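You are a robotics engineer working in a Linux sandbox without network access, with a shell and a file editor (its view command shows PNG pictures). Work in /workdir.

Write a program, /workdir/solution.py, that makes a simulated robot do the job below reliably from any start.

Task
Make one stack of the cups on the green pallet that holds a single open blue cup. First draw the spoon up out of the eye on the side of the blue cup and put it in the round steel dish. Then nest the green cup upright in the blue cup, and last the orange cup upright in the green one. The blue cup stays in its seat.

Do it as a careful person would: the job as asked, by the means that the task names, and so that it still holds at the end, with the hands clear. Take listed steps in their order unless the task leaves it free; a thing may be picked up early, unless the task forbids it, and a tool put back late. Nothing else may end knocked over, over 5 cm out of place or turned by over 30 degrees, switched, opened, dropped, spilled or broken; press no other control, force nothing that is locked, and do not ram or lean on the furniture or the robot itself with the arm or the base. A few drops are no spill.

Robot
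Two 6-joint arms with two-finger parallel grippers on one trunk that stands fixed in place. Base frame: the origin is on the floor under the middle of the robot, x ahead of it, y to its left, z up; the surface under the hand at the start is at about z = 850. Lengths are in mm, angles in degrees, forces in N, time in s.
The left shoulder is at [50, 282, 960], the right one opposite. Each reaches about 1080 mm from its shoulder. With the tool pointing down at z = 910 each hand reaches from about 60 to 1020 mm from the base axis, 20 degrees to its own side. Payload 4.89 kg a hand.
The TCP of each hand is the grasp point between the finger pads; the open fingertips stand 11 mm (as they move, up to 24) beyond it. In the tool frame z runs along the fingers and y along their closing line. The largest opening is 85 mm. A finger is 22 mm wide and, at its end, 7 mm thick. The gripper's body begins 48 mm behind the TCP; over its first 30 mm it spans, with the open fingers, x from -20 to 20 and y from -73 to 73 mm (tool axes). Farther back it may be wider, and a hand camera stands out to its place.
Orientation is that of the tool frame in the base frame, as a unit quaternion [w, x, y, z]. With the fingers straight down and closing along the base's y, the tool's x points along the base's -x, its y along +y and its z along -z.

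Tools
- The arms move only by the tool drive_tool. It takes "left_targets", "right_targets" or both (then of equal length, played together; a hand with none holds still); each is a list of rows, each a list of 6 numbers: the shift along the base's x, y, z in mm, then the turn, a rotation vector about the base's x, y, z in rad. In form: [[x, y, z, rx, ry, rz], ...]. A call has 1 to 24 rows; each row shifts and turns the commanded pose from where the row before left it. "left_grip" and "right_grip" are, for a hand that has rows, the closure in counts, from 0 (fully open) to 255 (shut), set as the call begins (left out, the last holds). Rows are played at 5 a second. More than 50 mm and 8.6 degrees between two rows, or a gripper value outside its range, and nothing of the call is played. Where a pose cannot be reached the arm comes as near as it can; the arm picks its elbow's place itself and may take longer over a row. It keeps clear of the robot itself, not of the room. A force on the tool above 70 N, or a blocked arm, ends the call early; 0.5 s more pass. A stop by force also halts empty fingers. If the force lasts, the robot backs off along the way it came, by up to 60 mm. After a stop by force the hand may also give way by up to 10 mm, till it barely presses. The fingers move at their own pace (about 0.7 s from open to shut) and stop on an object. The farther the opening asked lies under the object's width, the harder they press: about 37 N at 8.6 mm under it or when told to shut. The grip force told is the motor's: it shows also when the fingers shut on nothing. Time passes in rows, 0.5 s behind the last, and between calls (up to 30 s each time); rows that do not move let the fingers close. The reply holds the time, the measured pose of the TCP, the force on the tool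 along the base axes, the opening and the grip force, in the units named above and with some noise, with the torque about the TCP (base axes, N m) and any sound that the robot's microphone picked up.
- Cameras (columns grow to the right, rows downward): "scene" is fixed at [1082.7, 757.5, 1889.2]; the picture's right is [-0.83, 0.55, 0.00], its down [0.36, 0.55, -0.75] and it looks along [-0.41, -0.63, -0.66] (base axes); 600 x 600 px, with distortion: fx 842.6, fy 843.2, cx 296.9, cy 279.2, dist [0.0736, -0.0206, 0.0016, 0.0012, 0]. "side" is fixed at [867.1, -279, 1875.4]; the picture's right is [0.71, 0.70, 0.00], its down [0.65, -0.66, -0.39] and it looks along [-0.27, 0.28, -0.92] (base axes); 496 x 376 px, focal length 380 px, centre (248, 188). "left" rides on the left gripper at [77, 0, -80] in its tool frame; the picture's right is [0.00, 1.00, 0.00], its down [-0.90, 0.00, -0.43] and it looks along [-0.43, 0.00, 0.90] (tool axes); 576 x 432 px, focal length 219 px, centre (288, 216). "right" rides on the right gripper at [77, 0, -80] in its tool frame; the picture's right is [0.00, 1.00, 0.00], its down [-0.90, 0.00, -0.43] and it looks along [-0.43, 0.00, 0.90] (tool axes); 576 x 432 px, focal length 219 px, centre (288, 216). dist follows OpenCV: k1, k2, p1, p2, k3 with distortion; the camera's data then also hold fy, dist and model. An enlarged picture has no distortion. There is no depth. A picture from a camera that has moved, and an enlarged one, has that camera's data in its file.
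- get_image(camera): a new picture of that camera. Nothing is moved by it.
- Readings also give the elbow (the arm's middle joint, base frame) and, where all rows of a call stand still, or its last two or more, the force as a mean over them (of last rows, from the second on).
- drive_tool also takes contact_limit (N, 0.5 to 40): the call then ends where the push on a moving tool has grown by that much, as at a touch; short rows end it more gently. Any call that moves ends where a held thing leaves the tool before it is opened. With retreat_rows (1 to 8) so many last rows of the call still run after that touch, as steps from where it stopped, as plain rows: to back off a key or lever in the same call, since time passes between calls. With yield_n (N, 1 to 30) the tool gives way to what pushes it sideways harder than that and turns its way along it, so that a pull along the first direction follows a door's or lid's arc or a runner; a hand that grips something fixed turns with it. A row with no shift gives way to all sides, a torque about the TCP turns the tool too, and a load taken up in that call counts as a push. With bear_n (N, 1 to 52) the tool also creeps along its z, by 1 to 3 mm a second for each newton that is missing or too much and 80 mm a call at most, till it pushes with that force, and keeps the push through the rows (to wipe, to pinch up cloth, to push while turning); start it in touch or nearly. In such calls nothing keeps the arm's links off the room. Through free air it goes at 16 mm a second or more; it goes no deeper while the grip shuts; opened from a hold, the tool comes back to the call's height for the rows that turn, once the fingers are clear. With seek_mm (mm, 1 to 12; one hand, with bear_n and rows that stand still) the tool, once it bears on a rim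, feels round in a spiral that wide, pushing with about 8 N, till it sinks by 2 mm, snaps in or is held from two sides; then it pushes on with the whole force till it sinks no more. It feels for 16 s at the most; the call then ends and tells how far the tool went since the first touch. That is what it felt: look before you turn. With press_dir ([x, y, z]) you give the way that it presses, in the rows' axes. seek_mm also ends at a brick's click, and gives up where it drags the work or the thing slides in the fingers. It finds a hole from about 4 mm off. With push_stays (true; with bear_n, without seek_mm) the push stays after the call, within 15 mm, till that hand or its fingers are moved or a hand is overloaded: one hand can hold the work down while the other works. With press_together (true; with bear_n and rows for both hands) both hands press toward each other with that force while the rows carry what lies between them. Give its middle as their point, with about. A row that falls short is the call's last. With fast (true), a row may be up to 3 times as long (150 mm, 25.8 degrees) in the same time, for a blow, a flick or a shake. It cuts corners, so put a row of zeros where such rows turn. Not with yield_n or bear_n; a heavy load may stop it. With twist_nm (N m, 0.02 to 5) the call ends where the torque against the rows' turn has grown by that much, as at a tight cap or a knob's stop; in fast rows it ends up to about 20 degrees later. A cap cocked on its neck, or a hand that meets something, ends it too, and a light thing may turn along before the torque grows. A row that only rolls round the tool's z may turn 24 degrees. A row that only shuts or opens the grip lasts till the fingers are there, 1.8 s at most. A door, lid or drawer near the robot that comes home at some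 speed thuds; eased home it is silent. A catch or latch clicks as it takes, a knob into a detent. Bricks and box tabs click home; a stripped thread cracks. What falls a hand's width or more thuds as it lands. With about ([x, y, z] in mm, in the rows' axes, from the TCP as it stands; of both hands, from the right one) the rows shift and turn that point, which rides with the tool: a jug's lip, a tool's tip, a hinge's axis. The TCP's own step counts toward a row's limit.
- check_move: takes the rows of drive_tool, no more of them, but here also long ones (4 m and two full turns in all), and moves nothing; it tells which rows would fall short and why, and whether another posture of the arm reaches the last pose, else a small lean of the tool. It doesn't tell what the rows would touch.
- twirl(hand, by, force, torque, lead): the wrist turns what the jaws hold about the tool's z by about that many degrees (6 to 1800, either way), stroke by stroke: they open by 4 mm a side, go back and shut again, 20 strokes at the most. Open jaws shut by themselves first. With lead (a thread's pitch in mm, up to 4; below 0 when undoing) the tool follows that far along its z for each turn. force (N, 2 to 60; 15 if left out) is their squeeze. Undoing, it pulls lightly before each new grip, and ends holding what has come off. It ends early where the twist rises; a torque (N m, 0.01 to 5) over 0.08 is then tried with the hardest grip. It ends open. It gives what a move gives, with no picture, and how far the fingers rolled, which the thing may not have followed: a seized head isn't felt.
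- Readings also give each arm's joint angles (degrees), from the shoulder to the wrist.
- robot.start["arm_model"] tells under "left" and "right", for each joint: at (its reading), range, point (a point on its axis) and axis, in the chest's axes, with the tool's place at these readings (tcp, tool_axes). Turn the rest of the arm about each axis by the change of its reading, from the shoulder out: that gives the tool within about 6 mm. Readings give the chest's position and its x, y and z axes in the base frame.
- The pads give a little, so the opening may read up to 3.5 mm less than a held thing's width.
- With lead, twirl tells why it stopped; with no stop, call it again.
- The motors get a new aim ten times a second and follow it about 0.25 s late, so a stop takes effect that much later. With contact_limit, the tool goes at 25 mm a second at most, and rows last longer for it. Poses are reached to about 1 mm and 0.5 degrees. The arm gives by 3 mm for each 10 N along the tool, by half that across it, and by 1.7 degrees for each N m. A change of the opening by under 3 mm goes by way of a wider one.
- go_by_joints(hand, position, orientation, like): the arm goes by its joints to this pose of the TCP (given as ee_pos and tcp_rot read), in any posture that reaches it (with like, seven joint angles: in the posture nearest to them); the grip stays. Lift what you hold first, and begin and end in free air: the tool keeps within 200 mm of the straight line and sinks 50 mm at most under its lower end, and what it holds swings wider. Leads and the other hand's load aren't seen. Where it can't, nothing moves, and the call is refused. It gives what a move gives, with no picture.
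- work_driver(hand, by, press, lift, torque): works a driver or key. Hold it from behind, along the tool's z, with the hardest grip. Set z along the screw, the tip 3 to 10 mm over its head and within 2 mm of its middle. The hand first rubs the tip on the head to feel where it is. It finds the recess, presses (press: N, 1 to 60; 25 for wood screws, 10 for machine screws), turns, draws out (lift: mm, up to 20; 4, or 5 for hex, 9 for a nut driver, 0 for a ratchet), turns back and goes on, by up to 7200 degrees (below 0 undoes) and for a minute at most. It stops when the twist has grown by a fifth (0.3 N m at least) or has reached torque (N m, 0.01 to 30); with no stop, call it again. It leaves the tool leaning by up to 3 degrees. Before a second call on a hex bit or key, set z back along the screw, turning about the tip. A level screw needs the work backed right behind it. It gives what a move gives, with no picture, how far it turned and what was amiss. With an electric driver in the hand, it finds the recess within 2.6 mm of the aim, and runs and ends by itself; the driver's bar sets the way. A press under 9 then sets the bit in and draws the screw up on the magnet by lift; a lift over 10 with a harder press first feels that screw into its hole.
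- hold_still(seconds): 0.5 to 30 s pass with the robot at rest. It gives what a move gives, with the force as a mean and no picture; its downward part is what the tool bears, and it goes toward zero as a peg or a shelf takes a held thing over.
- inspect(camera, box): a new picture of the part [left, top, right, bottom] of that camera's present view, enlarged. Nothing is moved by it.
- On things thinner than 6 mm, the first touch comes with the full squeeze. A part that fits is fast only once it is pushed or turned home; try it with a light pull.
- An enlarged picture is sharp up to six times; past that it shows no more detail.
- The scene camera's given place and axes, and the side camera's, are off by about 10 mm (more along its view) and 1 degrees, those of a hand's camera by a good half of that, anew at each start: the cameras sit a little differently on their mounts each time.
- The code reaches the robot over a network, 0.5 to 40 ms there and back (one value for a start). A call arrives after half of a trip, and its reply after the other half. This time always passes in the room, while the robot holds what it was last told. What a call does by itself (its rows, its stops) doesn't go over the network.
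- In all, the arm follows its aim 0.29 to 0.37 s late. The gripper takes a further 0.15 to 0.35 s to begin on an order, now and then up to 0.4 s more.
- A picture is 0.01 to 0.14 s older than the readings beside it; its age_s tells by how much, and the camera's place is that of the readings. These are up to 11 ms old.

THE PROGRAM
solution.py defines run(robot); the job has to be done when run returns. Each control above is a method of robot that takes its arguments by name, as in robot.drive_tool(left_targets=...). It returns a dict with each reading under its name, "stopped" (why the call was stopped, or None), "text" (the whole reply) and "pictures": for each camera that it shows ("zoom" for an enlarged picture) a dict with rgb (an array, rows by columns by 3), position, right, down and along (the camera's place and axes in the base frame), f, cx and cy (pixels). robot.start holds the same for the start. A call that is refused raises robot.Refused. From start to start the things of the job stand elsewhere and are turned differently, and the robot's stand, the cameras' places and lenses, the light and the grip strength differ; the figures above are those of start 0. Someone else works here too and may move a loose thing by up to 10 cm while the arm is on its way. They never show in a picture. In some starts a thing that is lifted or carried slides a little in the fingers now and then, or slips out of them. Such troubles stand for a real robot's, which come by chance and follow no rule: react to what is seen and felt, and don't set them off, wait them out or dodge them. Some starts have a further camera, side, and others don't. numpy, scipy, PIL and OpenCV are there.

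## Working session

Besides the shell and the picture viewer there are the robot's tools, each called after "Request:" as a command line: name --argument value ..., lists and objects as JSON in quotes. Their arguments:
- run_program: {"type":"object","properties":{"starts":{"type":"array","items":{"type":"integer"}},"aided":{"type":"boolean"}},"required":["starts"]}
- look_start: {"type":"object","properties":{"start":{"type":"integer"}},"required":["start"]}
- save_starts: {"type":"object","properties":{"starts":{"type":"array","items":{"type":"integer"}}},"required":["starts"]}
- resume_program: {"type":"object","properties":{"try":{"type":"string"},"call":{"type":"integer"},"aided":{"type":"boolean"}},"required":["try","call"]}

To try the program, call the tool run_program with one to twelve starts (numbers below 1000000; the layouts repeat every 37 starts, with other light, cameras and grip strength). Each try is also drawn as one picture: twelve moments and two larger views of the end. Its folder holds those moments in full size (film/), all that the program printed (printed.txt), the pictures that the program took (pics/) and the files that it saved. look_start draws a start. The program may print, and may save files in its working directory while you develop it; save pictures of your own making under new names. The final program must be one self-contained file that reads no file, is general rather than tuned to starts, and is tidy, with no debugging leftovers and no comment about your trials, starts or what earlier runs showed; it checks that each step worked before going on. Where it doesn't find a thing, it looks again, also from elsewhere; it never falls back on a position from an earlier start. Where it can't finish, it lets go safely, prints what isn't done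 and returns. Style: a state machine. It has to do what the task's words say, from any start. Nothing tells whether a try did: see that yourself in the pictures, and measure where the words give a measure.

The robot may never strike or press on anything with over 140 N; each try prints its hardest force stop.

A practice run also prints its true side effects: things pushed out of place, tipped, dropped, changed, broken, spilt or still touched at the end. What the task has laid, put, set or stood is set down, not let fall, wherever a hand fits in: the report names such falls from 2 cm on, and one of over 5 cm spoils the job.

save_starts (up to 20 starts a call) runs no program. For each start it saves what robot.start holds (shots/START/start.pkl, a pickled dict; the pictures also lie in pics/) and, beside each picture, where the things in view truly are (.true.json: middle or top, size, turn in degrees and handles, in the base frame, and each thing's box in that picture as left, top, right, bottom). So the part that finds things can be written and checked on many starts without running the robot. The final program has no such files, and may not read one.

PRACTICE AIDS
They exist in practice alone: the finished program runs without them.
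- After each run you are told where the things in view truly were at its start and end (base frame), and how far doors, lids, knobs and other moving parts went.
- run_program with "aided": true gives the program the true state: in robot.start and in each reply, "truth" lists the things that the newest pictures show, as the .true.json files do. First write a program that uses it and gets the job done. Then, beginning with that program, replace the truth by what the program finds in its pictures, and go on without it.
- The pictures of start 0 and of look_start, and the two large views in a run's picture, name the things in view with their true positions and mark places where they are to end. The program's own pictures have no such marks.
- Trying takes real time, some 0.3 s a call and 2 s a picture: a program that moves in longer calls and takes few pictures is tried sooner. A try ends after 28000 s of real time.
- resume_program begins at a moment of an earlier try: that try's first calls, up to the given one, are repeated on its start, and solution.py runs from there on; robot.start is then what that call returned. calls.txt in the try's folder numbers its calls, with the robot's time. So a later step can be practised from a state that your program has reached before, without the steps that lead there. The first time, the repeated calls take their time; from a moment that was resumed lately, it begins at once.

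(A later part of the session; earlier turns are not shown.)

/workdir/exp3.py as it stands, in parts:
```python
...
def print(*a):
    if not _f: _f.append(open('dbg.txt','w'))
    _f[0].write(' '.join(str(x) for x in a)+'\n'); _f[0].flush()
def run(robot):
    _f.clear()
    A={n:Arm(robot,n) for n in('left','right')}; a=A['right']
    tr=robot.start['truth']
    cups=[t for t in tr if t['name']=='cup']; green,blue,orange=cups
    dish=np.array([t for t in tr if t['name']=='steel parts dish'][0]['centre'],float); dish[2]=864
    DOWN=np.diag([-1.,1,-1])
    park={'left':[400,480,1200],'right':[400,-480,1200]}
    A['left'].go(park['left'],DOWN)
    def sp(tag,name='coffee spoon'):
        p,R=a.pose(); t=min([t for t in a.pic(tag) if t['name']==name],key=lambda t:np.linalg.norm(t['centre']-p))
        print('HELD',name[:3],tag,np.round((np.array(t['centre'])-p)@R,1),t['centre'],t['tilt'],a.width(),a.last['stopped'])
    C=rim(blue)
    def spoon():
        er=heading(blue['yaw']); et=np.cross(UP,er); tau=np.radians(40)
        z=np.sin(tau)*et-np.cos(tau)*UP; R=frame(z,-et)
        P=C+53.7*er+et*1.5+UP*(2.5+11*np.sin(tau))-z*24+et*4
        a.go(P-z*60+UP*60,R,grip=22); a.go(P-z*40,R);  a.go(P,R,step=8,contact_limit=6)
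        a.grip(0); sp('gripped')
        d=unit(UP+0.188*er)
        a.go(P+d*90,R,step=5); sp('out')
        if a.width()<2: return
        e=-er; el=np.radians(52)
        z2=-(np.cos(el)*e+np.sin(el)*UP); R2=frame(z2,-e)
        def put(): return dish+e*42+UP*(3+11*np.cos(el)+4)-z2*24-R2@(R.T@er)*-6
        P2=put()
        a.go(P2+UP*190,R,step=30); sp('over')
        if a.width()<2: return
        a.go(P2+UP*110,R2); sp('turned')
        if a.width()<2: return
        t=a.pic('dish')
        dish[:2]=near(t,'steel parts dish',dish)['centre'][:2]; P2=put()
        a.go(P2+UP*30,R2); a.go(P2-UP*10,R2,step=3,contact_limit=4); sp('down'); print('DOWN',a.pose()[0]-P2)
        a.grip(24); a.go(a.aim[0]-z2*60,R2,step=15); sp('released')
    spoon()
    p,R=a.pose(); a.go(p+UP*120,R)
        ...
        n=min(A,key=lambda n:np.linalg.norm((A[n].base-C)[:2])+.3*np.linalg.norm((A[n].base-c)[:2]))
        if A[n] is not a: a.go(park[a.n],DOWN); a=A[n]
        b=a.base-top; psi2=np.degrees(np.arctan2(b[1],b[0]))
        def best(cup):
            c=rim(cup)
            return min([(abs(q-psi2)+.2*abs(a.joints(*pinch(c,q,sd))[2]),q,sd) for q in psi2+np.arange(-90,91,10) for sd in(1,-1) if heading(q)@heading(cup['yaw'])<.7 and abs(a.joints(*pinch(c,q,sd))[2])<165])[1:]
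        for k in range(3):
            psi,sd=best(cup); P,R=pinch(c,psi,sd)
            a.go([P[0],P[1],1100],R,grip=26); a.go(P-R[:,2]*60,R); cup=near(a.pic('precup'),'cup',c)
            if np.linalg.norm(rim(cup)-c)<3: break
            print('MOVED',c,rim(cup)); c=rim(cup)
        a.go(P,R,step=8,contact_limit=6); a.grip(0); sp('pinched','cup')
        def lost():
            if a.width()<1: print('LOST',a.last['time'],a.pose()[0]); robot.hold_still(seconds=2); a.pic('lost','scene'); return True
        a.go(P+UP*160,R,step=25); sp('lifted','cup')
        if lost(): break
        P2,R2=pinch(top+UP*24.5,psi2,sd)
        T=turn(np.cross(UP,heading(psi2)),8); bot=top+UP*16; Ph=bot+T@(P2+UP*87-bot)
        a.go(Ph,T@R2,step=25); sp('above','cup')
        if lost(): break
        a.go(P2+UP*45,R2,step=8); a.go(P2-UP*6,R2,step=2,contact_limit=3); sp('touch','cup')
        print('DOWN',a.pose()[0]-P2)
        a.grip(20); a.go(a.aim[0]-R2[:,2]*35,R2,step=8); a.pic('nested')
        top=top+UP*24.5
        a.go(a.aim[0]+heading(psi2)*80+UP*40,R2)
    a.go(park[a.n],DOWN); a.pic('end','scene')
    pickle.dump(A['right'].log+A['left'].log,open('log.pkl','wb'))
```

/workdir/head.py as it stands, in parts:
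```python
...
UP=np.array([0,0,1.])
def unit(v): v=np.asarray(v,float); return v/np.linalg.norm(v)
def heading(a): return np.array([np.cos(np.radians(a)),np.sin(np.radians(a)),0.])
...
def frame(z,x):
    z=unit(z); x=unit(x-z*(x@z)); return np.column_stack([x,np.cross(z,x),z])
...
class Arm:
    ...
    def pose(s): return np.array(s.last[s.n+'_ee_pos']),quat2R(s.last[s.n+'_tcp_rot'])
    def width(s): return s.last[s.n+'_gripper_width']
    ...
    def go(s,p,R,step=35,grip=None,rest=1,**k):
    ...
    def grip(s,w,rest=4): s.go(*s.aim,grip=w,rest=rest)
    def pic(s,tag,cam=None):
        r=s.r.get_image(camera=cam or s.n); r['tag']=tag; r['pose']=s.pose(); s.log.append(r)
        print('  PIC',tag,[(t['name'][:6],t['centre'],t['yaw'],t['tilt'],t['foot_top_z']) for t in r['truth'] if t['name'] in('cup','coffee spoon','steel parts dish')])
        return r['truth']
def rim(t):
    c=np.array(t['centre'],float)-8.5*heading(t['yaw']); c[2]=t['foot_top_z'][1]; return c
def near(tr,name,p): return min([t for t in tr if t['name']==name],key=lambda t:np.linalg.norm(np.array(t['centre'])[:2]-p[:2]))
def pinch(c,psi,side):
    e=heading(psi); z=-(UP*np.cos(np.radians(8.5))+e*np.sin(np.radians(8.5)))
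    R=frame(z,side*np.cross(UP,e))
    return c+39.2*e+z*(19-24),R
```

Request:
run_program --starts '[0,1,2,3,4,5,6,7,8,9,10,11]' --aided true

```text
start 0: the program ran to its end; ended at 73 s after 42 calls; force stops 0; side effects: cup tipped; cup tipped; cup was pushed out of place; picture: runs/006_start0/film.png
truly, at the start (base frame, mm): coffee spoon middle [858.0, 43.0, 942.0], turned -24.0 degrees; steel parts dish middle [657.0, -259.0, 871.0], turned 36.0 degrees; cup middle [764.0, -48.0, 898.0], turned -177.0 degrees; cup middle [866.0, 82.0, 925.0], turned -100.0 degrees; cup middle [502.0, 243.0, 898.0], turned -79.0 degrees; puzzle tray middle [670.0, 420.0, 856.0], turned -88.0 degrees
truly, at the end (base frame, mm): coffee spoon middle [904.0, 21.0, 862.0], turned -50.0 degrees; steel parts dish middle [657.0, -259.0, 871.0], turned 36.0 degrees; cup middle [851.0, 111.0, 926.0], turned -140.0 degrees; cup middle [926.0, 42.0, 901.0], turned 168.0 degrees; cup middle [509.0, 238.0, 898.0], turned -88.0 degrees; puzzle tray middle [670.0, 420.0, 856.0], turned -88.0 degrees

start 1: the program ran to its end; ended at 102 s after 56 calls; force stops 0; side effects: spoon was dropped, not set down; coffee spoon was let fall 8 cm into its place; picture: runs/006_start1/film.png
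truly, at the start (base frame, mm): coffee spoon middle [844.0, -140.0, 942.0], turned -24.0 degrees; steel parts dish middle [845.0, -337.0, 871.0], turned -13.0 degrees; cup middle [497.0, -266.0, 898.0], turned 24.0 degrees; cup middle [852.0, -101.0, 925.0], turned -100.0 degrees; cup middle [598.0, 174.0, 898.0], turned -150.0 degrees
truly, at the end (base frame, mm): coffee spoon middle [722.0, -169.0, 853.0], turned 98.0 degrees; steel parts dish middle [845.0, -334.0, 871.0], turned -16.0 degrees; cup middle [861.0, -90.0, 950.0], turned 24.0 degrees; cup middle [852.0, -102.0, 925.0], turned -100.0 degrees; cup middle [850.0, -101.0, 974.0], turned -110.0 degrees; puzzle tray middle [620.0, 420.0, 856.0], turned -88.0 degrees; cup pallet middle [650.0, -655.0, 875.0], turned -90.0 degrees

start 2: the program ran to its end; ended at 90 s after 50 calls; force stops 0; side effects: none; picture: runs/006_start2/film.png
truly, at the start (base frame, mm): coffee spoon middle [894.0, -115.0, 942.0], turned -24.0 degrees; steel parts dish middle [603.0, -447.0, 871.0], turned 171.0 degrees; cup middle [483.0, -157.0, 898.0], turned 172.0 degrees; cup middle [902.0, -76.0, 925.0], turned -100.0 degrees; cup middle [444.0, -6.0, 898.0], turned -116.0 degrees
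truly, at the end (base frame, mm): coffee spoon middle [440.0, 700.0, 853.0], turned 167.0 degrees; steel parts dish middle [603.0, -447.0, 871.0], turned 171.0 degrees; cup middle [896.0, -65.0, 949.0], turned 153.0 degrees; cup middle [902.0, -77.0, 925.0], turned -100.0 degrees; cup middle [901.0, -77.0, 975.0], turned -108.0 degrees; puzzle tray middle [670.0, 420.0, 856.0], turned -88.0 degrees

start 3: the program ran to its end; ended at 42 s after 22 calls; force stops 0; side effects: cup tipped; cup was pushed out of place; pallet was pushed out of place; spoon was dropped, not set down; coffee spoon was let fall 9 cm into its place; picture: runs/006_start3/film.png
truly, at the start (base frame, mm): coffee spoon middle [679.0, -7.0, 942.0], turned -24.0 degrees; steel parts dish middle [446.0, -271.0, 871.0], turned -67.0 degrees; cup middle [362.0, 17.0, 898.0], turned -21.0 degrees; cup middle [687.0, 32.0, 925.0], turned -100.0 degrees; cup middle [412.0, 367.0, 898.0], turned 112.0 degrees; puzzle tray middle [570.0, 370.0, 856.0], turned -88.0 degrees
truly, at the end (base frame, mm): coffee spoon middle [811.0, 99.0, 853.0], turned 62.0 degrees; steel parts dish middle [446.0, -271.0, 871.0], turned -67.0 degrees; cup middle [346.0, -33.0, 898.0], turned -22.0 degrees; cup middle [727.0, 275.0, 918.0], turned -130.0 degrees; cup middle [412.0, 367.0, 898.0], turned 112.0 degrees; lid stopper middle [478.0, 685.0, 872.0], turned to 0.0 degrees (shut 0.0, open 80.0); puzzle tray middle [570.0, 370.0, 856.0], turned -88.0 degrees; cup lid middle [469.0, 704.0, 860.0], turned 110.0 degrees; L-shaped puzzle piece middle [634.0, -414.0, 853.0], turned -172.0 degrees; stepped puzzle piece middle [646.0, -512.0, 853.0], turned -174.0 degrees; puzzle tile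 middle [670.0, -459.0, 853.0], turned -84.0 degrees; cup pallet middle [600.0, -705.0, 875.0], turned -90.0 degrees
truly, parts that move: lid stopper turns from 0 (shut) to 80 (open) degrees: 0 at the start, 0 to 0 on the way, 0 at the end

start 4: the program ran to its end; ended at 73 s after 41 calls; force stops 0; side effects: cup tipped; cup tipped; cup tipped; cup was pushed out of place; coffee spoon was let fall 3 cm into its place; picture: runs/006_start4/film.png
truly, at the start (base frame, mm): coffee spoon middle [794.0, 31.0, 942.0], turned -24.0 degrees; steel parts dish middle [460.0, -295.0, 871.0], turned -53.0 degrees; cup middle [455.0, -20.0, 898.0], turned 75.0 degrees; cup middle [802.0, 70.0, 925.0], turned -100.0 degrees; cup middle [495.0, 180.0, 898.0], turned 146.0 degrees; puzzle tray middle [570.0, 470.0, 856.0], turned -88.0 degrees
truly, at the end (base frame, mm): coffee spoon middle [897.0, 125.0, 905.0], turned 62.0 degrees; steel parts dish middle [460.0, -295.0, 871.0], turned -53.0 degrees; cup middle [870.0, -42.0, 880.0], turned 10.0 degrees; cup middle [850.0, 144.0, 922.0], turned -68.0 degrees; cup middle [607.0, 11.0, 880.0], turned -44.0 degrees; puzzle tray middle [570.0, 470.0, 856.0], turned -88.0 degrees; cup pallet middle [600.0, -605.0, 875.0], turned -90.0 degrees

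start 5: the program ran to its end; ended at 57 s after 32 calls; force stops 0; side effects: cup tipped; picture: runs/006_start5/film.png
truly, at the start (base frame, mm): coffee spoon middle [844.0, -58.0, 942.0], turned -24.0 degrees; steel parts dish middle [707.0, -340.0, 871.0], turned 59.0 degrees; cup middle [479.0, -256.0, 898.0], turned 92.0 degrees; cup middle [852.0, -19.0, 925.0], turned -100.0 degrees; cup middle [471.0, 2.0, 898.0], turned -154.0 degrees
truly, at the end (base frame, mm): coffee spoon middle [712.0, -335.0, 867.0], turned 74.0 degrees; steel parts dish middle [708.0, -337.0, 871.0], turned 58.0 degrees; cup middle [377.0, -262.0, 880.0], turned 109.0 degrees; cup middle [851.0, -19.0, 925.0], turned -101.0 degrees; cup middle [471.0, 2.0, 898.0], turned -154.0 degrees; puzzle tray middle [620.0, 470.0, 856.0], turned -88.0 degrees; cup pallet middle [650.0, -605.0, 875.0], turned -90.0 degrees

start 6: the program ran to its end; ended at 96 s after 57 calls; force stops 0; side effects: spoon was dropped, not set down; coffee spoon was let fall 17 cm into its place; picture: runs/006_start6/film.png
truly, at the start (base frame, mm): coffee spoon middle [746.0, 43.0, 942.0], turned -24.0 degrees; steel parts dish middle [460.0, -255.0, 871.0], turned 30.0 degrees; cup middle [461.0, -36.0, 898.0], turned 111.0 degrees; cup middle [754.0, 82.0, 925.0], turned -100.0 degrees; cup middle [414.0, 182.0, 898.0], turned -172.0 degrees; L-shaped puzzle piece middle [700.0, -364.0, 853.0], turned -172.0 degrees; puzzle tile middle [737.0, -409.0, 853.0], turned -84.0 degrees
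truly, at the end (base frame, mm): coffee spoon middle [581.0, 261.0, 853.0], turned 53.0 degrees; steel parts dish middle [460.0, -255.0, 871.0], turned 30.0 degrees; cup middle [753.0, 98.0, 949.0], turned 100.0 degrees; cup middle [753.0, 82.0, 925.0], turned -103.0 degrees; cup middle [747.0, 86.0, 973.0], turned -154.0 degrees; puzzle tray middle [620.0, 426.0, 856.0], turned -88.0 degrees; cup pallet middle [650.0, -655.0, 875.0], turned -90.0 degrees; cup lid middle [519.0, 753.0, 860.0], turned 110.0 degrees
truly, parts that move: lid stopper turns from 0 (shut) to 80 (open) degrees: 0 at the start, 0 to 0 on the way, 0 at the end

start 7: the program ran to its end; ended at 83 s after 46 calls; force stops 0; side effects: cup tipped; cup tipped; cup tipped; cup was pushed out of place; spoon was dropped, not set down; coffee spoon was let fall 12 cm into its place; picture: runs/006_start7/film.png
truly, at the start (base frame, mm): coffee spoon middle [844.0, -100.0, 942.0], turned -24.0 degrees; steel parts dish middle [550.0, -366.0, 871.0], turned -37.0 degrees; cup middle [617.0, -149.0, 898.0], turned 75.0 degrees; cup middle [852.0, -61.0, 925.0], turned -100.0 degrees; cup middle [396.0, -8.0, 898.0], turned 16.0 degrees
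truly, at the end (base frame, mm): coffee spoon middle [1030.0, 142.0, 855.0], turned -7.0 degrees; steel parts dish middle [550.0, -366.0, 871.0], turned -37.0 degrees; cup middle [842.0, -27.0, 918.0], turned 130.0 degrees; cup middle [929.0, -5.0, 925.0], turned -16.0 degrees; cup middle [855.0, -365.0, 880.0], turned -107.0 degrees; puzzle tray middle [620.0, 420.0, 856.0], turned -88.0 degrees; cup pallet middle [650.0, -655.0, 875.0], turned -90.0 degrees

start 8: the program ran to its end; ended at 89 s after 51 calls; force stops 0; side effects: spoon was dropped, not set down; coffee spoon was let fall 17 cm into its place; picture: runs/006_start8/film.png
truly, at the start (base frame, mm): coffee spoon middle [673.0, -6.0, 943.0], turned -97.0 degrees; steel parts dish middle [523.0, -446.0, 871.0], turned 94.0 degrees; cup middle [625.0, -187.0, 898.0], turned 126.0 degrees; cup middle [680.0, 32.0, 925.0], turned -100.0 degrees; cup middle [389.0, 173.0, 898.0], turned 36.0 degrees
truly, at the end (base frame, mm): coffee spoon middle [885.0, -81.0, 854.0], turned -162.0 degrees; steel parts dish middle [523.0, -446.0, 871.0], turned 94.0 degrees; cup middle [676.0, 47.0, 949.0], turned 126.0 degrees; cup middle [679.0, 32.0, 925.0], turned -99.0 degrees; cup middle [687.0, 45.0, 972.0], turned 36.0 degrees; L-shaped puzzle piece middle [626.0, -414.0, 853.0], turned -172.0 degrees; stepped puzzle piece middle [638.0, -512.0, 853.0], turned -174.0 degrees; puzzle tray middle [620.0, 370.0, 856.0], turned -88.0 degrees; puzzle tile middle [662.0, -459.0, 853.0], turned -84.0 degrees
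truly, parts that move: lid stopper turns from 0 (shut) to 80 (open) degrees: 0 at the start, 0 to 0 on the way, 0 at the end

start 9: the program ran to its end; ended at 98 s after 57 calls; force stops 0; side effects: none; picture: runs/006_start9/film.png
truly, at the start (base frame, mm): coffee spoon middle [773.0, 43.0, 942.0], turned -24.0 degrees; steel parts dish middle [625.0, -227.0, 871.0], turned 176.0 degrees; cup middle [450.0, 26.0, 898.0], turned -38.0 degrees; cup middle [781.0, 82.0, 925.0], turned -100.0 degrees; cup middle [451.0, 197.0, 898.0], turned 55.0 degrees; puzzle tray middle [620.0, 420.0, 856.0], turned -88.0 degrees; L-shaped puzzle piece middle [728.0, -364.0, 853.0], turned -172.0 degrees
truly, at the end (base frame, mm): coffee spoon middle [331.0, 636.0, 853.0], turned 97.0 degrees; steel parts dish middle [625.0, -227.0, 871.0], turned 176.0 degrees; cup middle [789.0, 85.0, 950.0], turned -43.0 degrees; cup middle [781.0, 83.0, 925.0], turned -99.0 degrees; cup middle [788.0, 98.0, 975.0], turned 54.0 degrees; puzzle tray middle [620.0, 420.0, 856.0], turned -88.0 degrees; cup pallet middle [650.0, -655.0, 875.0], turned -90.0 degrees; cup lid middle [519.0, 753.0, 860.0], turned 110.0 degrees
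truly, parts that move: lid stopper turns from 0 (shut) to 80 (open) degrees: 0 at the start, 0 to 0 on the way, 0 at the end

start 10: the program ran to its end; ended at 49 s after 28 calls; force stops 0; side effects: spoon was dropped, not set down; coffee spoon was let fall 16 cm into its place; picture: runs/006_start10/film.png
truly, at the start (base frame, mm): coffee spoon middle [844.0, 75.0, 942.0], turned -24.0 degrees; steel parts dish middle [804.0, -42.0, 873.0], turned 7.0 degrees; cup middle [375.0, 105.0, 898.0], turned 81.0 degrees; cup middle [852.0, 114.0, 925.0], turned -100.0 degrees; cup middle [543.0, 190.0, 898.0], turned 47.0 degrees; puzzle tray middle [620.0, 370.0, 856.0], turned -88.0 degrees
truly, at the end (base frame, mm): coffee spoon middle [931.0, 404.0, 854.0], turned -99.0 degrees; steel parts dish middle [804.0, -42.0, 873.0], turned 7.0 degrees; cup middle [426.0, 117.0, 898.0], turned 64.0 degrees; cup middle [852.0, 115.0, 925.0], turned -100.0 degrees; cup middle [543.0, 190.0, 898.0], turned 47.0 degrees; lid stopper middle [529.0, 685.0, 872.0], turned to 0.0 degrees (shut 0.0, open 80.0); cup lid middle [519.0, 703.0, 860.0], turned 110.0 degrees; puzzle tray middle [620.0, 370.0, 856.0], turned -88.0 degrees
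truly, parts that move: lid stopper turns from 0 (shut) to 80 (open) degrees: 0 at the start, 0 to 0 on the way, 0 at the end

start 11: the program ran to its end; ended at 101 s after 58 calls; force stops 0; side effects: none; picture: runs/006_start11/film.png
truly, at the start (base frame, mm): coffee spoon middle [842.0, -94.0, 943.0], turned -38.0 degrees; steel parts dish middle [626.0, -303.0, 871.0], turned -160.0 degrees; cup middle [701.0, -67.0, 898.0], turned 93.0 degrees; cup middle [849.0, -55.0, 926.0], turned -100.0 degrees; cup middle [638.0, 166.0, 898.0], turned 165.0 degrees
truly, at the end (base frame, mm): coffee spoon middle [628.0, -299.0, 867.0], turned 69.0 degrees; steel parts dish middle [625.0, -299.0, 871.0], turned -164.0 degrees; cup middle [847.0, -39.0, 950.0], turned 94.0 degrees; cup middle [846.0, -56.0, 926.0], turned -102.0 degrees; cup middle [841.0, -51.0, 974.0], turned -153.0 degrees; lid stopper middle [528.0, 685.0, 872.0], turned to 0.0 degrees (shut 0.0, open 80.0); cup lid middle [519.0, 704.0, 860.0], turned 110.0 degrees; puzzle tray middle [620.0, 370.0, 856.0], turned -88.0 degrees
truly, parts that move: lid stopper turns from 0 (shut) to 80 (open) degrees: 0 at the start, 0 to 0 on the way, 0 at the end
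```

```bash
cd /workdir; for s in 0 1 2 3 4 5 6 7 8 9 10 11; do echo "== $s"; grep -E "^(HELD|LOST|MOVED|DOWN)" runs/006_start$s/dbg.txt | sed -e 's/stopped in row/row/; s/; the commanded.*//; s/\.0,/,/g; s/\.0\]/]/g; s/HELD //; s/None//; s/ hand//; s/the force on the tool changed by as much as was asked/touch/; s/  */ /g' | cut -c1-110 | paste -sd'|'; done
```

```text
== 0
cof gripped [ 47. -5.7 143.8] [903, 25, 861] 25 0.0 |cof out [103.5 9.9 211.3] [903, 24, 861] 24 0.0 |cup pinched [ 6.4 -26.4 56.5] [763, -48, 898] 0 4.7 |cup lifted [ 6.4 -26.5 57.4] [763, -47, 1057] 0 4.7 |cup above [ 6.6 -25.9 56.7] [853, 88, 1035] 8 4.7 |cup touch [ 6.9 -26.3 57.2] [859, 85, 948] 1 4.7 row 3 (left): touch|DOWN [-0.99929141 -0.66556027 -1.94507932]|cup pinched [ 6.7 -35.3 58.4] [501, 243, 898] 0 4.3 |cup lifted [ 7.1 -35.6 58.5] [501, 244, 1058] 0 4.3 |cup above [ 9.1 145.4 186.2] [514, 232, 899] 3 0.3 row 9 (left): the held thing left the tool|LOST 66.9 [ 614.6 200.3 1110.6]
== 1
cof gripped [31.2 6.4 49.8] [844, -139, 942] 90 6.9 |cof out [30.3 6.1 49.7] [841, -156, 1033] 90 6.9 |cof over [30.8 6.4 49.9] [870, -278, 1030] 89 6.9 |cof turned [30.6 6.2 50.2] [832, -321, 988] 91 6.9 |cof down [-92. 158.8 -32. ] [719, -164, 862] 166 0.0 row 14 (right): the held thing left the tool|DOWN [-0.96787382 -0.07143322 -4.28453432]|cof released [-93. 154.8 35.9] [722, -169, 853] 174 24.1 |cup pinched [-0.2 39.9 60.1] [496, -266, 898] 0 5.2 |cup lifted [-0.1 39.9 59.5] [496, -267, 1059] 0 5.2 |cup above [ 0. 39.5 60.4] [854, -92, 1038] 8 5.2 |cup touch [-0.7 39.4 59.5] [861, -90, 951] 0 5.2 row 24 (right): touch|DOWN [-0.25582995 0.16159356 1.35492068]|cup pinched [ 7.3 -25.5 56.5] [598, 173, 898] 0 5.1 |cup lifted [ 6.8 -25.7 57.1] [597, 174, 1057] 0 5.1 |cup above [ 7.2 -25.8 56.8] [845, -104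, 1060] 8 5.1 |cup touch [ 6.7 -25.2 56.7] [850, -102, 974] 1 5.1 row 24 (right): touch|DOWN [-0.25582995 -0.93840644 -0.84507932]
== 2
cof gripped [31.7 5.6 52.2] [894, -114, 942] 90 6.7 |cof out [30.6 6.1 52.2] [890, -131, 1031] 89 6.7 |cof over [31. 6.2 52.7] [630, -390, 1026] 89 6.7 |cof turned [362.1 963. -28.9] [411, 595, 885] 104 0.0 row 3 (right): the held thing left the tool|cup pinched [ 6.8 26.3 57.2] [482, -157, 898] 0 5.0 |cup lifted [ 7.2 26. 57.7] [481, -156, 1058] 0 4.8 |cup above [ 6.6 26. 58.1] [889, -67, 1034] 8 4.8 |cup touch [ 6.4 25.8 58.2] [896, -64, 949] 0 4.8 row 24 (right): touch|DOWN [ 0.1764772 -0.07535672 0.15492068]|cup pinched [ 6.5 -25.9 54.8] [443, -7, 898] 1 5.2 |cup lifted [ 7.2 -25.8 55.2] [444, -8, 1058] 1 5.2 |cup above [ 6.5 -25.9 54.7] [894, -80, 1061] 8 5.2 |cup touch [ 7.3 -26. 54.9] [901, -78, 975] 1 5.2 row 24 (right): touch|DOWN [-0.0235228 -1.37535672 -1.74507932]
== 3
cof gripped [ 3.3 132.1 191.1] [811, 99, 853] 174 0.2 |cof out [ 61. 149.7 259.7] [811, 99, 853] 174 0.2 |cup pinched [-48.9 52.5 60.1] [346, -33, 898] 0 0.3 |cup lifted [-50. 28.4 217.1] [346, -33, 898] 0 0.3 |LOST 34.9 [ 319.7 40.4 1108.6]
== 4
cof gripped [-10.5 114.5 135.2] [897, 125, 905] 72 0.1 |cof out [ 46.6 133.6 203.5] [897, 125, 905] 72 0.1 |cup pinched [ 8.8 29.8 56.8] [454, -20, 898] 0 4.7 |cup lifted [ 7.5 29.5 62. ] [453, -22, 1055] 1 4.7 |cup above [ 7.7 30.1 62.2] [801, 90, 1032] 8 4.7 |cup touch [ 7.3 29.6 61.3] [806, 87, 949] 1 4.7 row 24 (left): touch|DOWN [0.91508421 1.05328341 2.85492068]|cup pinched [ 6.8 25.6 56.9] [494, 179, 898] 0 5.1 |cup lifted [ 7.5 25.7 56.6] [494, 180, 1059] 0 5.0 |cup above [-113.6 -97.3 211.7] [601, 16, 881] 82 0.3 row 11 (left): the held thing left the tool|LOST 67.0 [ 667.5 117.5 1110. ]
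== 5
cof gripped [30.7 5.8 49.8] [844, -58, 942] 90 7.0 |cof out [30.1 5.7 50.2] [840, -74, 1032] 90 7.0 |cof over [30.4 6.4 49.9] [733, -281, 1030] 90 7.0 |cof turned [29.9 5.8 49.7] [707, -339, 987] 89 7.0 |cof down [32.3 6.8 47.8] [705, -338, 875] 89 7.0 row 14 (right): touch|DOWN [-1.26787382 -0.17143322 -3.68453432]|cof released [ 22.7 -1.2 112.6] [712, -335, 867] 13 24.0 |cup pinched [ 7.7 35.1 59.1] [478, -256, 898] 0 5.2 |cup lifted [ 49.5 -83.3 220. ] [377, -262, 880] 82 0.0 row 8 (right): the held thing left the tool|LOST 51.8 [ 444.5 -283.6 1109.7]
== 6
cof gripped [31.4 6.1 50.4] [747, 45, 942] 89 7.1 |cof out [31.2 6.2 49.9] [742, 28, 1032] 89 7.1 |cof over [30.9 6.4 50.5] [486, -194, 1030] 89 7.1 |cof turned [ 71.5 471.9 221.3] [581, 261, 854] 174 0.0 row 3 (right): the held thing left the tool|MOVED [464.04612757 -43.93543363 945. ] [516.32121459 -78.82429125 945. ]|MOVED [516.32121459 -78.82429125 945. ] [537.18415604 -92.88106276 945. ]|cup pinched [ 7.1 26. 56.2] [535, -85, 898] 0 4.3 |cup lifted [ 6.9 26.3 56.6] [535, -85, 1057] 0 4.3 |cup above [ 7. 26.1 56.9] [750, 103, 1036] 8 4.3 |cup touch [ 6.8 26.3 56. ] [755, 99, 949] 0 4.3 row 24 (left): touch|DOWN [ 1.51454029 -0.07641163 -2.04507932]|cup pinched [ 6.2 -25.9 56.1] [413, 182, 898] 0 4.8 |cup lifted [ 7.5 -26.2 56.2] [412, 180, 1059] 0 4.8 |cup above [ 6.7 -26.5 56.1] [741, 90, 1061] 8 4.8 |cup touch [ 7.2 -25.6 56. ] [746, 87, 973] 0 4.8 row 3 (left): touch|DOWN [-0.98545971 0.22358837 -2.44507932]
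== 7
cof gripped [-22.2 276.6 207.1] [1030, 142, 855] 8 0.0 |cof out [ 35.1 294.5 275.6] [1030, 142, 855] 8 0.0 |cup pinched [ 5.3 36.9 60.3] [617, -151, 898] 1 5.4 |cup lifted [ 5.7 37. 60.2] [617, -152, 1058] 0 5.4 |cup above [ 5.4 37.1 60.3] [849, -49, 1036] 8 5.4 |cup touch [ 5.7 36.3 60.3] [856, -47, 949] 0 5.4 row 24 (right): touch|DOWN [ 0.2669907 -1.49074626 0.75492068]|cup pinched [ 0.7 -39.3 59.6] [396, -6, 898] 0 5.0 |cup lifted [ 0.2 -39.5 59.9] [395, -7, 1058] 0 5.0 |cup above [ 1.1 -38.8 59.5] [856, -51, 1064] 8 5.0 |cup touch [ 1.3 -39.2 60.1] [863, -49, 1011] 1 5.0 row 7 (right): touch|DOWN [ 1.7669907 1.30925374 37.45492068]
== 8
cof gripped [30.7 6. 50.9] [672, -7, 942] 89 6.6 |cof out [30.4 6.2 50.7] [669, -24, 1033] 89 6.6 |cof over [29.9 6.2 51.1] [548, -388, 1029] 89 6.6 |cof turned [-115.5 347.4 368.4] [884, -81, 856] 171 0.0 row 3 (right): the held thing left the tool|cup pinched [ 8.8 31.2 57.6] [625, -188, 898] 0 5.0 |cup lifted [ 8.7 31.2 57.7] [623, -187, 1059] 0 5.0 |cup above [ 9.2 31. 57.8] [671, 42, 1037] 8 5.0 |cup touch [ 8.6 31.7 57.7] [677, 46, 949] 1 5.0 row 24 (right): touch|DOWN [ 0.61684788 -0.99743568 -0.94507932]|cup pinched [ -7.2 -34.7 56.5] [388, 173, 898] 0 5.5 |cup lifted [ -7.9 -34. 56.6] [387, 173, 1058] 0 5.5 |cup above [ -8. -34.5 56.6] [681, 48, 1061] 8 5.5 |cup touch [ -7.7 -34.1 56.5] [687, 46, 972] 0 5.5 row 3 (left): touch|DOWN [-0.49279957 0.10937714 -4.24507932]
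== 9
cof gripped [30.5 6.6 52. ] [774, 45, 942] 89 7.0 |cof out [30.8 6.9 51.4] [771, 28, 1032] 88 7.0 |cof over [30.9 7. 51.3] [652, -167, 1029] 88 7.0 |cof turned [342. 685.9 -23.9] [423, 539, 896] 46 0.1 row 3 (right): the held thing left the tool|MOVED [443.30190859 31.23312254 945. ] [3.89488622e+02 4.63694682e-01 9.45000000e+02]|MOVED [3.89488622e+02 4.63694682e-01 9.45000000e+02] [383.48862223 -3.53630532 945. ]|cup pinched [-3.4 39.3 59.6] [387, -10, 898] 1 5.4 |cup lifted [-2.7 39. 60.1] [387, -10, 1057] 0 5.0 |cup above [-2.6 38.8 60.2] [779, 86, 1037] 8 5.0 |cup touch [-3.2 39.4 59.8] [786, 84, 951] 0 5.0 row 24 (left): touch|DOWN [-2.34019787 0.05094746 1.65492068]|cup pinched [ -8. -32.6 60.6] [448, 197, 898] 1 4.1 |cup lifted [ -8.5 -32.7 60.3] [451, 198, 1053] 0 4.1 |cup above [ -8.8 -32.4 64.2] [784, 100, 1054] 8 4.1 |cup touch [ -8.4 -32.8 64.7] [788, 98, 975] 0 4.1 row 21 (left): touch|DOWN [0.05980213 0.85094746 7.05492068]
== 10
cof gripped [30.4 6.4 51.6] [845, 77, 942] 89 6.7 |cof out [30.4 6.3 50.6] [840, 59, 1031] 89 6.7 |cof over [30.4 6.4 51. ] [829, 17, 1028] 89 6.7 |cof turned [ 55. 402.5 231.1] [931, 404, 855] 174 0.2 row 4 (right): the held thing left the tool|cup pinched [ 7.8 29.1 57.1] [377, 105, 898] 0 4.9 |cup lifted [ 7.6 28.9 71.3] [378, 104, 1045] 1 4.5 |cup above [ 70.5 -41.4 197.9] [543, 190, 898] 0 0.0 row 10 (left): the held thing left the tool|LOST 42.1 [ 519.8 123.4 1100.2]
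== 11
cof gripped [30.7 7.1 49.9] [842, -91, 944] 87 6.8 |cof out [30.6 7.2 50.1] [838, -109, 1033] 87 6.8 |cof over [30.9 7.5 49.8] [651, -243, 1031] 88 6.8 |cof turned [30.6 7. 50.3] [625, -301, 986] 88 6.8 |cof down [32. 8.1 49.2] [624, -302, 875] 87 6.8 row 13 (right): touch|DOWN [-0.16787382 -0.57143322 -2.68453432]|cof released [ 25.7 3.9 114.7] [628, -299, 867] 13 24.0 |cup pinched [ 8. 34.7 57.8] [702, -67, 898] 0 5.2 |cup lifted [ 7.9 34.4 57.7] [700, -66, 1058] 0 5.2 |cup above [ 7.8 34.9 58.1] [845, -40, 1039] 8 5.2 |cup touch [ 7.8 34.7 57.5] [851, -38, 951] 0 5.2 row 3 (right): touch|DOWN [ 0.93722266 0.58674066 -0.84507932]|cup pinched [ 8. -27.6 58.1] [639, 169, 898] 1 4.7 |cup lifted [ 8. -27.4 57.8] [637, 165, 1057] 1 4.7 |cup above [ 7. -26.4 58.3] [835, -47, 1058] 8 4.7 |cup touch [ 7.5 -26.8 57.7] [841, -51, 974] 1 4.7 row 24 (left): touch|DOWN [-1.58246501 -0.07386017 -1.04507932]
```

```bash
cd /workdir; python3 - <<'E'
s=open('exp3.py').read()
i=s.index('    def spoon():'); j=s.index('    spoon()')
s=s[:i]+'''    def spoon():
        er=heading(blue['yaw']); tau=np.radians(35)
        z=-(np.sin(tau)*er+np.cos(tau)*UP); R=frame(z,er)
        G=C+51.5*er+3*UP; P=G+z*(14-23.3)+R[:,0]*3
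        a.go(P-z*60+UP*60,R,grip=44); a.go(P-z*40,R);  a.go(P,R,step=8,contact_limit=6)
        a.grip(25.5); sp('gripped')
        d=unit(UP+0.188*er)
        a.go(P+d*90,R,step=6); sp('out')
        if a.width()<26: return
        e=-er; el=np.radians(62)
        z2=-(np.cos(el)*e+np.sin(el)*UP); R2=frame(z2,-e)
        def put(): return dish+34*e+UP*18+z2*(14-23.3)+R2[:,0]*3
        P2=put()
        a.go(P2+UP*170,R,step=30); sp('over')
        if a.width()<26: return
        a.go(P2+UP*90,R2); sp('turned')
        if a.width()<26: return
        t=a.pic('dish')
        dish[:2]=near(t,'steel parts dish',dish)['centre'][:2]; P2=put()
        a.go(P2+UP*25,R2); a.go(P2-UP*3,R2,step=3,contact_limit=4); sp('down'); print('DOWN',np.round(a.pose()[0]-P2))
        a.grip(40); a.go(a.aim[0]-z2*60,R2,step=15); sp('released')
'''+s[j:]
s=s.replace("def run(robot):","""def pinch(c,psi,side):
    e=heading(psi); z=-(UP*np.cos(np.radians(8.5))+e*np.sin(np.radians(8.5)))
    R=frame(z,side*np.cross(UP,e))
    return c+39.2*e+z*(34-24),R
def run(robot):""").replace("a.go(P2-UP*6,R2,step=2,contact_limit=3)","a.go(P2+UP*12,R2,step=3,contact_limit=4)").replace("a.go(a.aim[0]-R2[:,2]*35","a.go(a.aim[0]-R2[:,2]*45").replace("a.go(P-R[:,2]*60,R); cup","a.go(P-R[:,2]*70,R); cup").replace("print('DOWN',a.pose()[0]-P2)","print('DOWN',np.round(a.pose()[0]-P2))").replace("t['tilt'],a.width(),","t['tilt'],a.width(),a.last[a.n+'_grasp_force'],").replace("print('MOVED',c,rim(cup))","print('MOVED',np.round(rim(cup)-c))")
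open('exp4.py','w').write(s)
E
cat head.py exp4.py > solution.py
cat > held.sh <<'E'
for d in runs/$1_start*; do echo "== $d"; grep -E "^(HELD|LOST|MOVED|DOWN)" $d/dbg.txt | sed -e 's/stopped in row/row/; s/; the commanded.*//; s/\.0,/,/g; s/\.0\]/]/g; s/HELD //; s/None//; s/ hand//; s/the force on the tool changed by as much as was asked/touch/; s/the held thing left the tool/LEFT/; s/  */ /g' | awk '{ if ($0 ~ /LEFT|released/) print; else { sub(/\[[-0-9]+, [-0-9]+, [-0-9]+\] /,""); print } }' | cut -c1-110 | paste -sd'|'; done
E
```

```text
(no output)
```

Request:
run_program --starts '[0,3,4,5,7,9,10]' --aided true

```text
start 0: the program ran to its end; ended at 92 s after 57 calls; force stops 0; side effects: none; picture: runs/007_start0/film.png
truly, at the start (base frame, mm): coffee spoon middle [858.0, 43.0, 942.0], turned -24.0 degrees; steel parts dish middle [657.0, -259.0, 871.0], turned 36.0 degrees; cup middle [764.0, -48.0, 898.0], turned -177.0 degrees; cup middle [866.0, 82.0, 925.0], turned -100.0 degrees; cup middle [502.0, 243.0, 898.0], turned -79.0 degrees; puzzle tray middle [670.0, 420.0, 856.0], turned -88.0 degrees
truly, at the end (base frame, mm): coffee spoon middle [657.0, -261.0, 867.0], turned 81.0 degrees; steel parts dish middle [657.0, -259.0, 871.0], turned 36.0 degrees; cup middle [861.0, 85.0, 949.0], turned -147.0 degrees; cup middle [866.0, 82.0, 925.0], turned -102.0 degrees; cup middle [870.0, 82.0, 972.0], turned -79.0 degrees; puzzle tray middle [670.0, 420.0, 856.0], turned -88.0 degrees

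start 3: the program ran to its end; ended at 52 s after 33 calls; force stops 0; side effects: cup tipped; picture: runs/007_start3/film.png
truly, at the start (base frame, mm): coffee spoon middle [679.0, -7.0, 942.0], turned -24.0 degrees; steel parts dish middle [446.0, -271.0, 871.0], turned -67.0 degrees; cup middle [362.0, 17.0, 898.0], turned -21.0 degrees; cup middle [687.0, 32.0, 925.0], turned -100.0 degrees; cup middle [412.0, 367.0, 898.0], turned 112.0 degrees; puzzle tray middle [570.0, 370.0, 856.0], turned -88.0 degrees
truly, at the end (base frame, mm): coffee spoon middle [446.0, -273.0, 867.0], turned 81.0 degrees; steel parts dish middle [446.0, -271.0, 871.0], turned -67.0 degrees; cup middle [271.0, 67.0, 892.0], turned 28.0 degrees; cup middle [687.0, 33.0, 925.0], turned -101.0 degrees; cup middle [412.0, 367.0, 898.0], turned 112.0 degrees; L-shaped puzzle piece middle [634.0, -414.0, 853.0], turned -172.0 degrees; stepped puzzle piece middle [646.0, -512.0, 853.0], turned -174.0 degrees; puzzle tile middle [670.0, -459.0, 853.0], turned -84.0 degrees; cup pallet middle [600.0, -705.0, 875.0], turned -90.0 degrees
truly, parts that move: lid stopper turns from 0 (shut) to 80 (open) degrees: 0 at the start, 0 to 0 on the way, 0 at the end

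start 4: the program ran to its end; ended at 95 s after 57 calls; force stops 0; side effects: none; picture: runs/007_start4/film.png
truly, at the start (base frame, mm): coffee spoon middle [794.0, 31.0, 942.0], turned -24.0 degrees; steel parts dish middle [460.0, -295.0, 871.0], turned -53.0 degrees; cup middle [455.0, -20.0, 898.0], turned 75.0 degrees; cup middle [802.0, 70.0, 925.0], turned -100.0 degrees; cup middle [495.0, 180.0, 898.0], turned 146.0 degrees; puzzle tray middle [570.0, 470.0, 856.0], turned -88.0 degrees
truly, at the end (base frame, mm): coffee spoon middle [462.0, -299.0, 867.0], turned 82.0 degrees; steel parts dish middle [460.0, -295.0, 871.0], turned -53.0 degrees; cup middle [806.0, 88.0, 950.0], turned 74.0 degrees; cup middle [802.0, 71.0, 925.0], turned -99.0 degrees; cup middle [801.0, 87.0, 975.0], turned 109.0 degrees; puzzle tray middle [570.0, 470.0, 856.0], turned -88.0 degrees; cup pallet middle [600.0, -605.0, 875.0], turned -90.0 degrees

start 5: the program ran to its end; ended at 85 s after 49 calls; force stops 0; side effects: cup tipped; picture: runs/007_start5/film.png
truly, at the start (base frame, mm): coffee spoon middle [844.0, -58.0, 942.0], turned -24.0 degrees; steel parts dish middle [707.0, -340.0, 871.0], turned 59.0 degrees; cup middle [479.0, -256.0, 898.0], turned 92.0 degrees; cup middle [852.0, -19.0, 925.0], turned -100.0 degrees; cup middle [471.0, 2.0, 898.0], turned -154.0 degrees
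truly, at the end (base frame, mm): coffee spoon middle [705.0, -339.0, 867.0], turned 78.0 degrees; steel parts dish middle [707.0, -340.0, 871.0], turned 59.0 degrees; cup middle [854.0, -1.0, 949.0], turned 96.0 degrees; cup middle [853.0, -18.0, 925.0], turned -102.0 degrees; cup middle [498.0, 151.0, 880.0], turned 29.0 degrees; puzzle tray middle [620.0, 470.0, 856.0], turned -88.0 degrees; cup pallet middle [650.0, -605.0, 875.0], turned -90.0 degrees

start 7: the program ran to its end; ended at 87 s after 52 calls; force stops 0; side effects: cup tipped; picture: runs/007_start7/film.png
truly, at the start (base frame, mm): coffee spoon middle [844.0, -100.0, 942.0], turned -24.0 degrees; steel parts dish middle [550.0, -366.0, 871.0], turned -37.0 degrees; cup middle [617.0, -149.0, 898.0], turned 75.0 degrees; cup middle [852.0, -61.0, 925.0], turned -100.0 degrees; cup middle [396.0, -8.0, 898.0], turned 16.0 degrees
truly, at the end (base frame, mm): coffee spoon middle [547.0, -363.0, 867.0], turned 71.0 degrees; steel parts dish middle [550.0, -366.0, 871.0], turned -37.0 degrees; cup middle [855.0, -42.0, 949.0], turned 77.0 degrees; cup middle [852.0, -59.0, 925.0], turned -100.0 degrees; cup middle [461.0, -112.0, 880.0], turned -42.0 degrees; puzzle tray middle [620.0, 420.0, 856.0], turned -88.0 degrees; cup pallet middle [650.0, -655.0, 875.0], turned -90.0 degrees

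start 9: the program ran to its end; ended at 102 s after 60 calls; force stops 0; side effects: cup tipped; picture: runs/007_start9/film.png
truly, at the start (base frame, mm): coffee spoon middle [773.0, 43.0, 942.0], turned -24.0 degrees; steel parts dish middle [625.0, -227.0, 871.0], turned 176.0 degrees; cup middle [450.0, 26.0, 898.0], turned -38.0 degrees; cup middle [781.0, 82.0, 925.0], turned -100.0 degrees; cup middle [451.0, 197.0, 898.0], turned 55.0 degrees; puzzle tray middle [620.0, 420.0, 856.0], turned -88.0 degrees; L-shaped puzzle piece middle [728.0, -364.0, 853.0], turned -172.0 degrees
truly, at the end (base frame, mm): coffee spoon middle [626.0, -230.0, 867.0], turned 81.0 degrees; steel parts dish middle [625.0, -227.0, 871.0], turned 176.0 degrees; cup middle [790.0, 87.0, 949.0], turned -35.0 degrees; cup middle [781.0, 84.0, 925.0], turned -100.0 degrees; cup middle [672.0, 166.0, 891.0], turned -76.0 degrees; puzzle tray middle [620.0, 420.0, 856.0], turned -88.0 degrees; cup pallet middle [650.0, -655.0, 875.0], turned -90.0 degrees
truly, parts that move: lid stopper turns from 0 (shut) to 80 (open) degrees: 0 at the start, 0 to 0 on the way, 0 at the end

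start 10: the program ran to its end; ended at 110 s after 66 calls; force stops 0; side effects: coffee spoon was let fall 5 cm into its place; picture: runs/007_start10/film.png
truly, at the start (base frame, mm): coffee spoon middle [844.0, 75.0, 942.0], turned -24.0 degrees; steel parts dish middle [804.0, -42.0, 873.0], turned 7.0 degrees; cup middle [375.0, 105.0, 898.0], turned 81.0 degrees; cup middle [852.0, 114.0, 925.0], turned -100.0 degrees; cup middle [543.0, 190.0, 898.0], turned 47.0 degrees; puzzle tray middle [620.0, 370.0, 856.0], turned -88.0 degrees
truly, at the end (base frame, mm): coffee spoon middle [804.0, -38.0, 869.0], turned 85.0 degrees; steel parts dish middle [804.0, -42.0, 873.0], turned 7.0 degrees; cup middle [855.0, 132.0, 949.0], turned 81.0 degrees; cup middle [853.0, 116.0, 925.0], turned -99.0 degrees; cup middle [860.0, 130.0, 974.0], turned 48.0 degrees; lid stopper middle [529.0, 685.0, 872.0], turned to 0.0 degrees (shut 0.0, open 80.0); cup lid middle [519.0, 703.0, 860.0], turned 110.0 degrees; puzzle tray middle [620.0, 370.0, 856.0], turned -88.0 degrees
truly, parts that move: lid stopper turns from 0 (shut) to 80 (open) degrees: 0 at the start, 0 to 0 on the way, 0 at the end; rail carriage slides from 0 (shut) to 300 (open) mm: 0 at the start, 0 to 0 on the way, 0 at the end
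```

```bash
cd /workdir; bash held.sh 007
```

```text
== runs/007_start0
cof gripped [13.6 0.2 39.4] 90 29.1 10.3 |cof out [13.7 -0.2 39.1] 90 29.1 10.6 |cof over [13.3 0.3 39.3] 90 29.1 10.5 |cof turned [13.2 -0.2 41.3] 152 29.1 10.5 |cof down [24.5 -0.3 30.9] 178 29.1 10.3 |DOWN [-0. -0. -2.]|cof released [22.5 -0.5 96. ] [657, -261, 867] 174 40.3 0.1 |cup pinched [ 7.4 -26.4 41.3] 0 4.9 34.2 |cup lifted [ 6.8 -26. 41.6] 0 4.9 34.1 |cup above [ 6.9 -25.6 41.4] 8 4.9 33.5 |cup touch [ 7.2 -26.3 41.4] 0 4.9 33.9 |DOWN [ 0. -1. 11.]|cup pinched [ 6.2 -36.3 42.7] 1 5.1 34.7 |cup lifted [ 6.9 -36.2 42.9] 1 5.1 34.4 |cup above [ 7. -36.3 42.9] 8 4.9 34.2 |cup touch [ 6.5 -35.6 48.8] 0 4.9 34.2 |DOWN [-0. -2. 12.]
== runs/007_start10
cof gripped [13. -0. 39.1] 90 29.4 10.3 |cof out [12.9 0.6 38.7] 90 29.4 10.1 |cof over [12.7 -0. 39.1] 90 29.4 10.5 |cof turned [12.8 0.4 38.7] 131 29.4 10.6 |cof down [12.4 0.5 39. ] 139 29.4 10.8 |DOWN [-4. -3. 67.]|cof released [ 4.7 -2.8 95.2] [804, -38, 869] 172 40.5 0.0 |cup pinched [ 8.8 29.9 42.1] 0 4.6 27.2 |cup lifted [ 8.5 29.9 44.8] 0 4.6 27.2 |cup above [ 8.6 29. 45. ] 8 4.6 26.7 |cup touch [ 7.7 29.3 44.3] 0 4.6 27.2 |DOWN [ 1. 1. 12.]|MOVED [-24. -59. 0.]|MOVED [-10. -24. 0.]|cup pinched [ 7.4 34.3 40.3] 0 5.2 27.5 |cup lifted [ 7.1 34.7 40.2] 0 5.2 27.7 |cup above [ 7. 34.3 40.5] 8 5.2 27.2 |cup touch [ 7.2 34.7 40.7] 0 5.2 27.1 |DOWN [ 2. -0. 11.]
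== runs/007_start3
cof gripped [12.5 0.3 38.4] 89 28.6 10.7 |cof out [12.2 0.3 38.2] 89 29.3 10.5 |cof over [15.4 -1.4 42.1] 90 29.3 10.9 |cof turned [14.6 -1.1 41.4] 152 29.3 11.0 |cof down [25.6 -0.6 31.7] 178 29.3 11.2 row 11 (right): touch|DOWN [-0. 1. -2.]|cof released [22.8 -1.1 98.6] [446, -273, 867] 174 40.4 0.2 |cup pinched [ 1.5 38.8 45.3] 0 4.8 21.5 |cup lifted [ -0.9 -85.2 193.7] 81 0.1 19.4 |LOST 48.4 [ 321.7 40.3 1098.1]
== runs/007_start4
cof gripped [12.6 0. 38.5] 90 29.3 14.3 |cof out [11.7 0. 38.6] 89 29.3 13.9 |cof over [14.8 -0.7 42. ] 89 29.3 14.4 |cof turned [17. -0.7 45.3] 152 29.3 14.8 |cof down [28.8 -1.3 35. ] 179 29.3 14.7 row 11 (right): touch|DOWN [ 1. 1. -1.]|cof released [25.2 -1.2 98.6] [462, -299, 867] 174 40.3 0.1 |cup pinched [ 8.2 30.3 42.4] 0 5.0 34.4 |cup lifted [ 8.5 30.3 42.7] 1 5.0 34.3 |cup above [ 8.1 30.8 42.5] 8 5.0 34.8 |cup touch [ 8.5 30.2 42.6] 1 5.0 34.0 |DOWN [-1. -2. 11.]|cup pinched [ 7. 25.9 41.2] 0 5.1 34.2 |cup lifted [ 6.7 25.5 41.8] 0 5.1 33.7 |cup above [ 7.3 25.9 41.6] 8 5.1 34.2 |cup touch [ 6.9 26. 41.1] 0 5.1 35.0 |DOWN [-1. -2. 11.]
== runs/007_start5
cof gripped [13.2 0.9 39.6] 90 29.4 6.5 |cof out [12.6 0.7 39.5] 90 29.4 6.3 |cof over [13.1 0.5 39.8] 90 29.4 6.4 |cof turned [12.9 0.8 39.2] 153 29.4 6.2 |cof down [24. 1. 29.5] 177 29.4 6.4 row 11 (right): touch|DOWN [-0. 0. -2.]|cof released [20. -0.5 96.5] [705, -339, 867] 174 40.7 0.0 |cup pinched [ 7.9 34.5 43. ] 1 5.2 19.5 |cup lifted [ 7.7 35.2 42.8] 0 5.2 19.9 |cup above [ 7.7 34.3 44.3] 8 5.2 19.8 |cup touch [ 7.6 35. 44.5] 2 5.2 19.8 |DOWN [ 1. 2. 15.]|cup pinched [ 6.7 -26.2 41.5] 0 5.0 19.8 |cup lifted [-119.4 50.2 205.1] [471, 138, 886] 82 0.0 18.0 row 8 (right): LEFT|LOST 78.7 [ 442.4 20.9 1096.5]
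== runs/007_start7
cof gripped [12.3 1. 39. ] 89 28.3 8.0 |cof out [12.2 0. 38.3] 89 28.3 7.4 |cof over [12. 0.7 38.7] 89 28.1 6.4 |cof turned [12. 0.1 38.8] 148 28.1 6.8 |cof down [23.8 4.5 28.2] 157 27.3 4.2 row 11 (right): touch|DOWN [-1. 1. -2.]|cof released [19.6 3.2 96.3] [547, -363, 867] 174 40.5 0.1 |cup pinched [ 5.2 36.9 43.3] 0 5.1 22.6 |cup lifted [ 5.6 35.9 43.9] 0 5.1 22.8 |cup above [ 5.6 37. 43.6] 8 5.1 22.4 |cup touch [ 6.1 36. 47.5] 1 5.1 23.0 |DOWN [-0. 1. 13.]|cup pinched [ 2.1 -39.2 43.1] 0 4.6 21.9 |cup lifted [ 1.7 -38.6 44.6] 0 4.6 22.3 |cup above [ 28.1 134.3 191.6] [457, -109, 881] 82 0.0 20.0 row 10 (right): LEFT|LOST 80.7 [ 529.6 -43.7 1095.5]
== runs/007_start9
cof gripped [13. 0.1 38.1] 90 29.2 12.2 |cof out [12. -0.1 38.1] 89 29.2 12.6 |cof over [12. 0. 38.2] 89 29.2 12.7 |cof turned [12.9 -0.4 40.9] 151 29.2 12.8 |cof down [26.3 -0.4 32.9] 177 29.2 13.3 row 11 (right): touch|DOWN [ 1. 1. -2.]|cof released [23.9 -0.2 98.9] [626, -230, 867] 174 40.7 0.2 |cup pinched [-1.9 38.7 44.1] 0 5.1 40.3 |cup lifted [-1.9 38.7 43.8] 0 5.1 39.8 |cup above [-1.7 38.8 44.4] 8 5.1 40.5 |cup touch [-2.2 38.6 43.8] 0 5.1 40.4 |DOWN [-1. -0. 13.]|MOVED [ -6. -75. 0.]|MOVED [ -2. -23. 0.]|cup pinched [ 8.7 33.5 41.5] 1 5.0 39.9 |cup lifted [ 8.6 33.7 41.8] 1 5.0 40.2 |cup above [ 37.4 89.2 176.3] [790, 87, 949] 0 0.3 34.8 row 13 (left): LEFT|LOST 94.6 [ 655.2 107.2 1096.8]
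```

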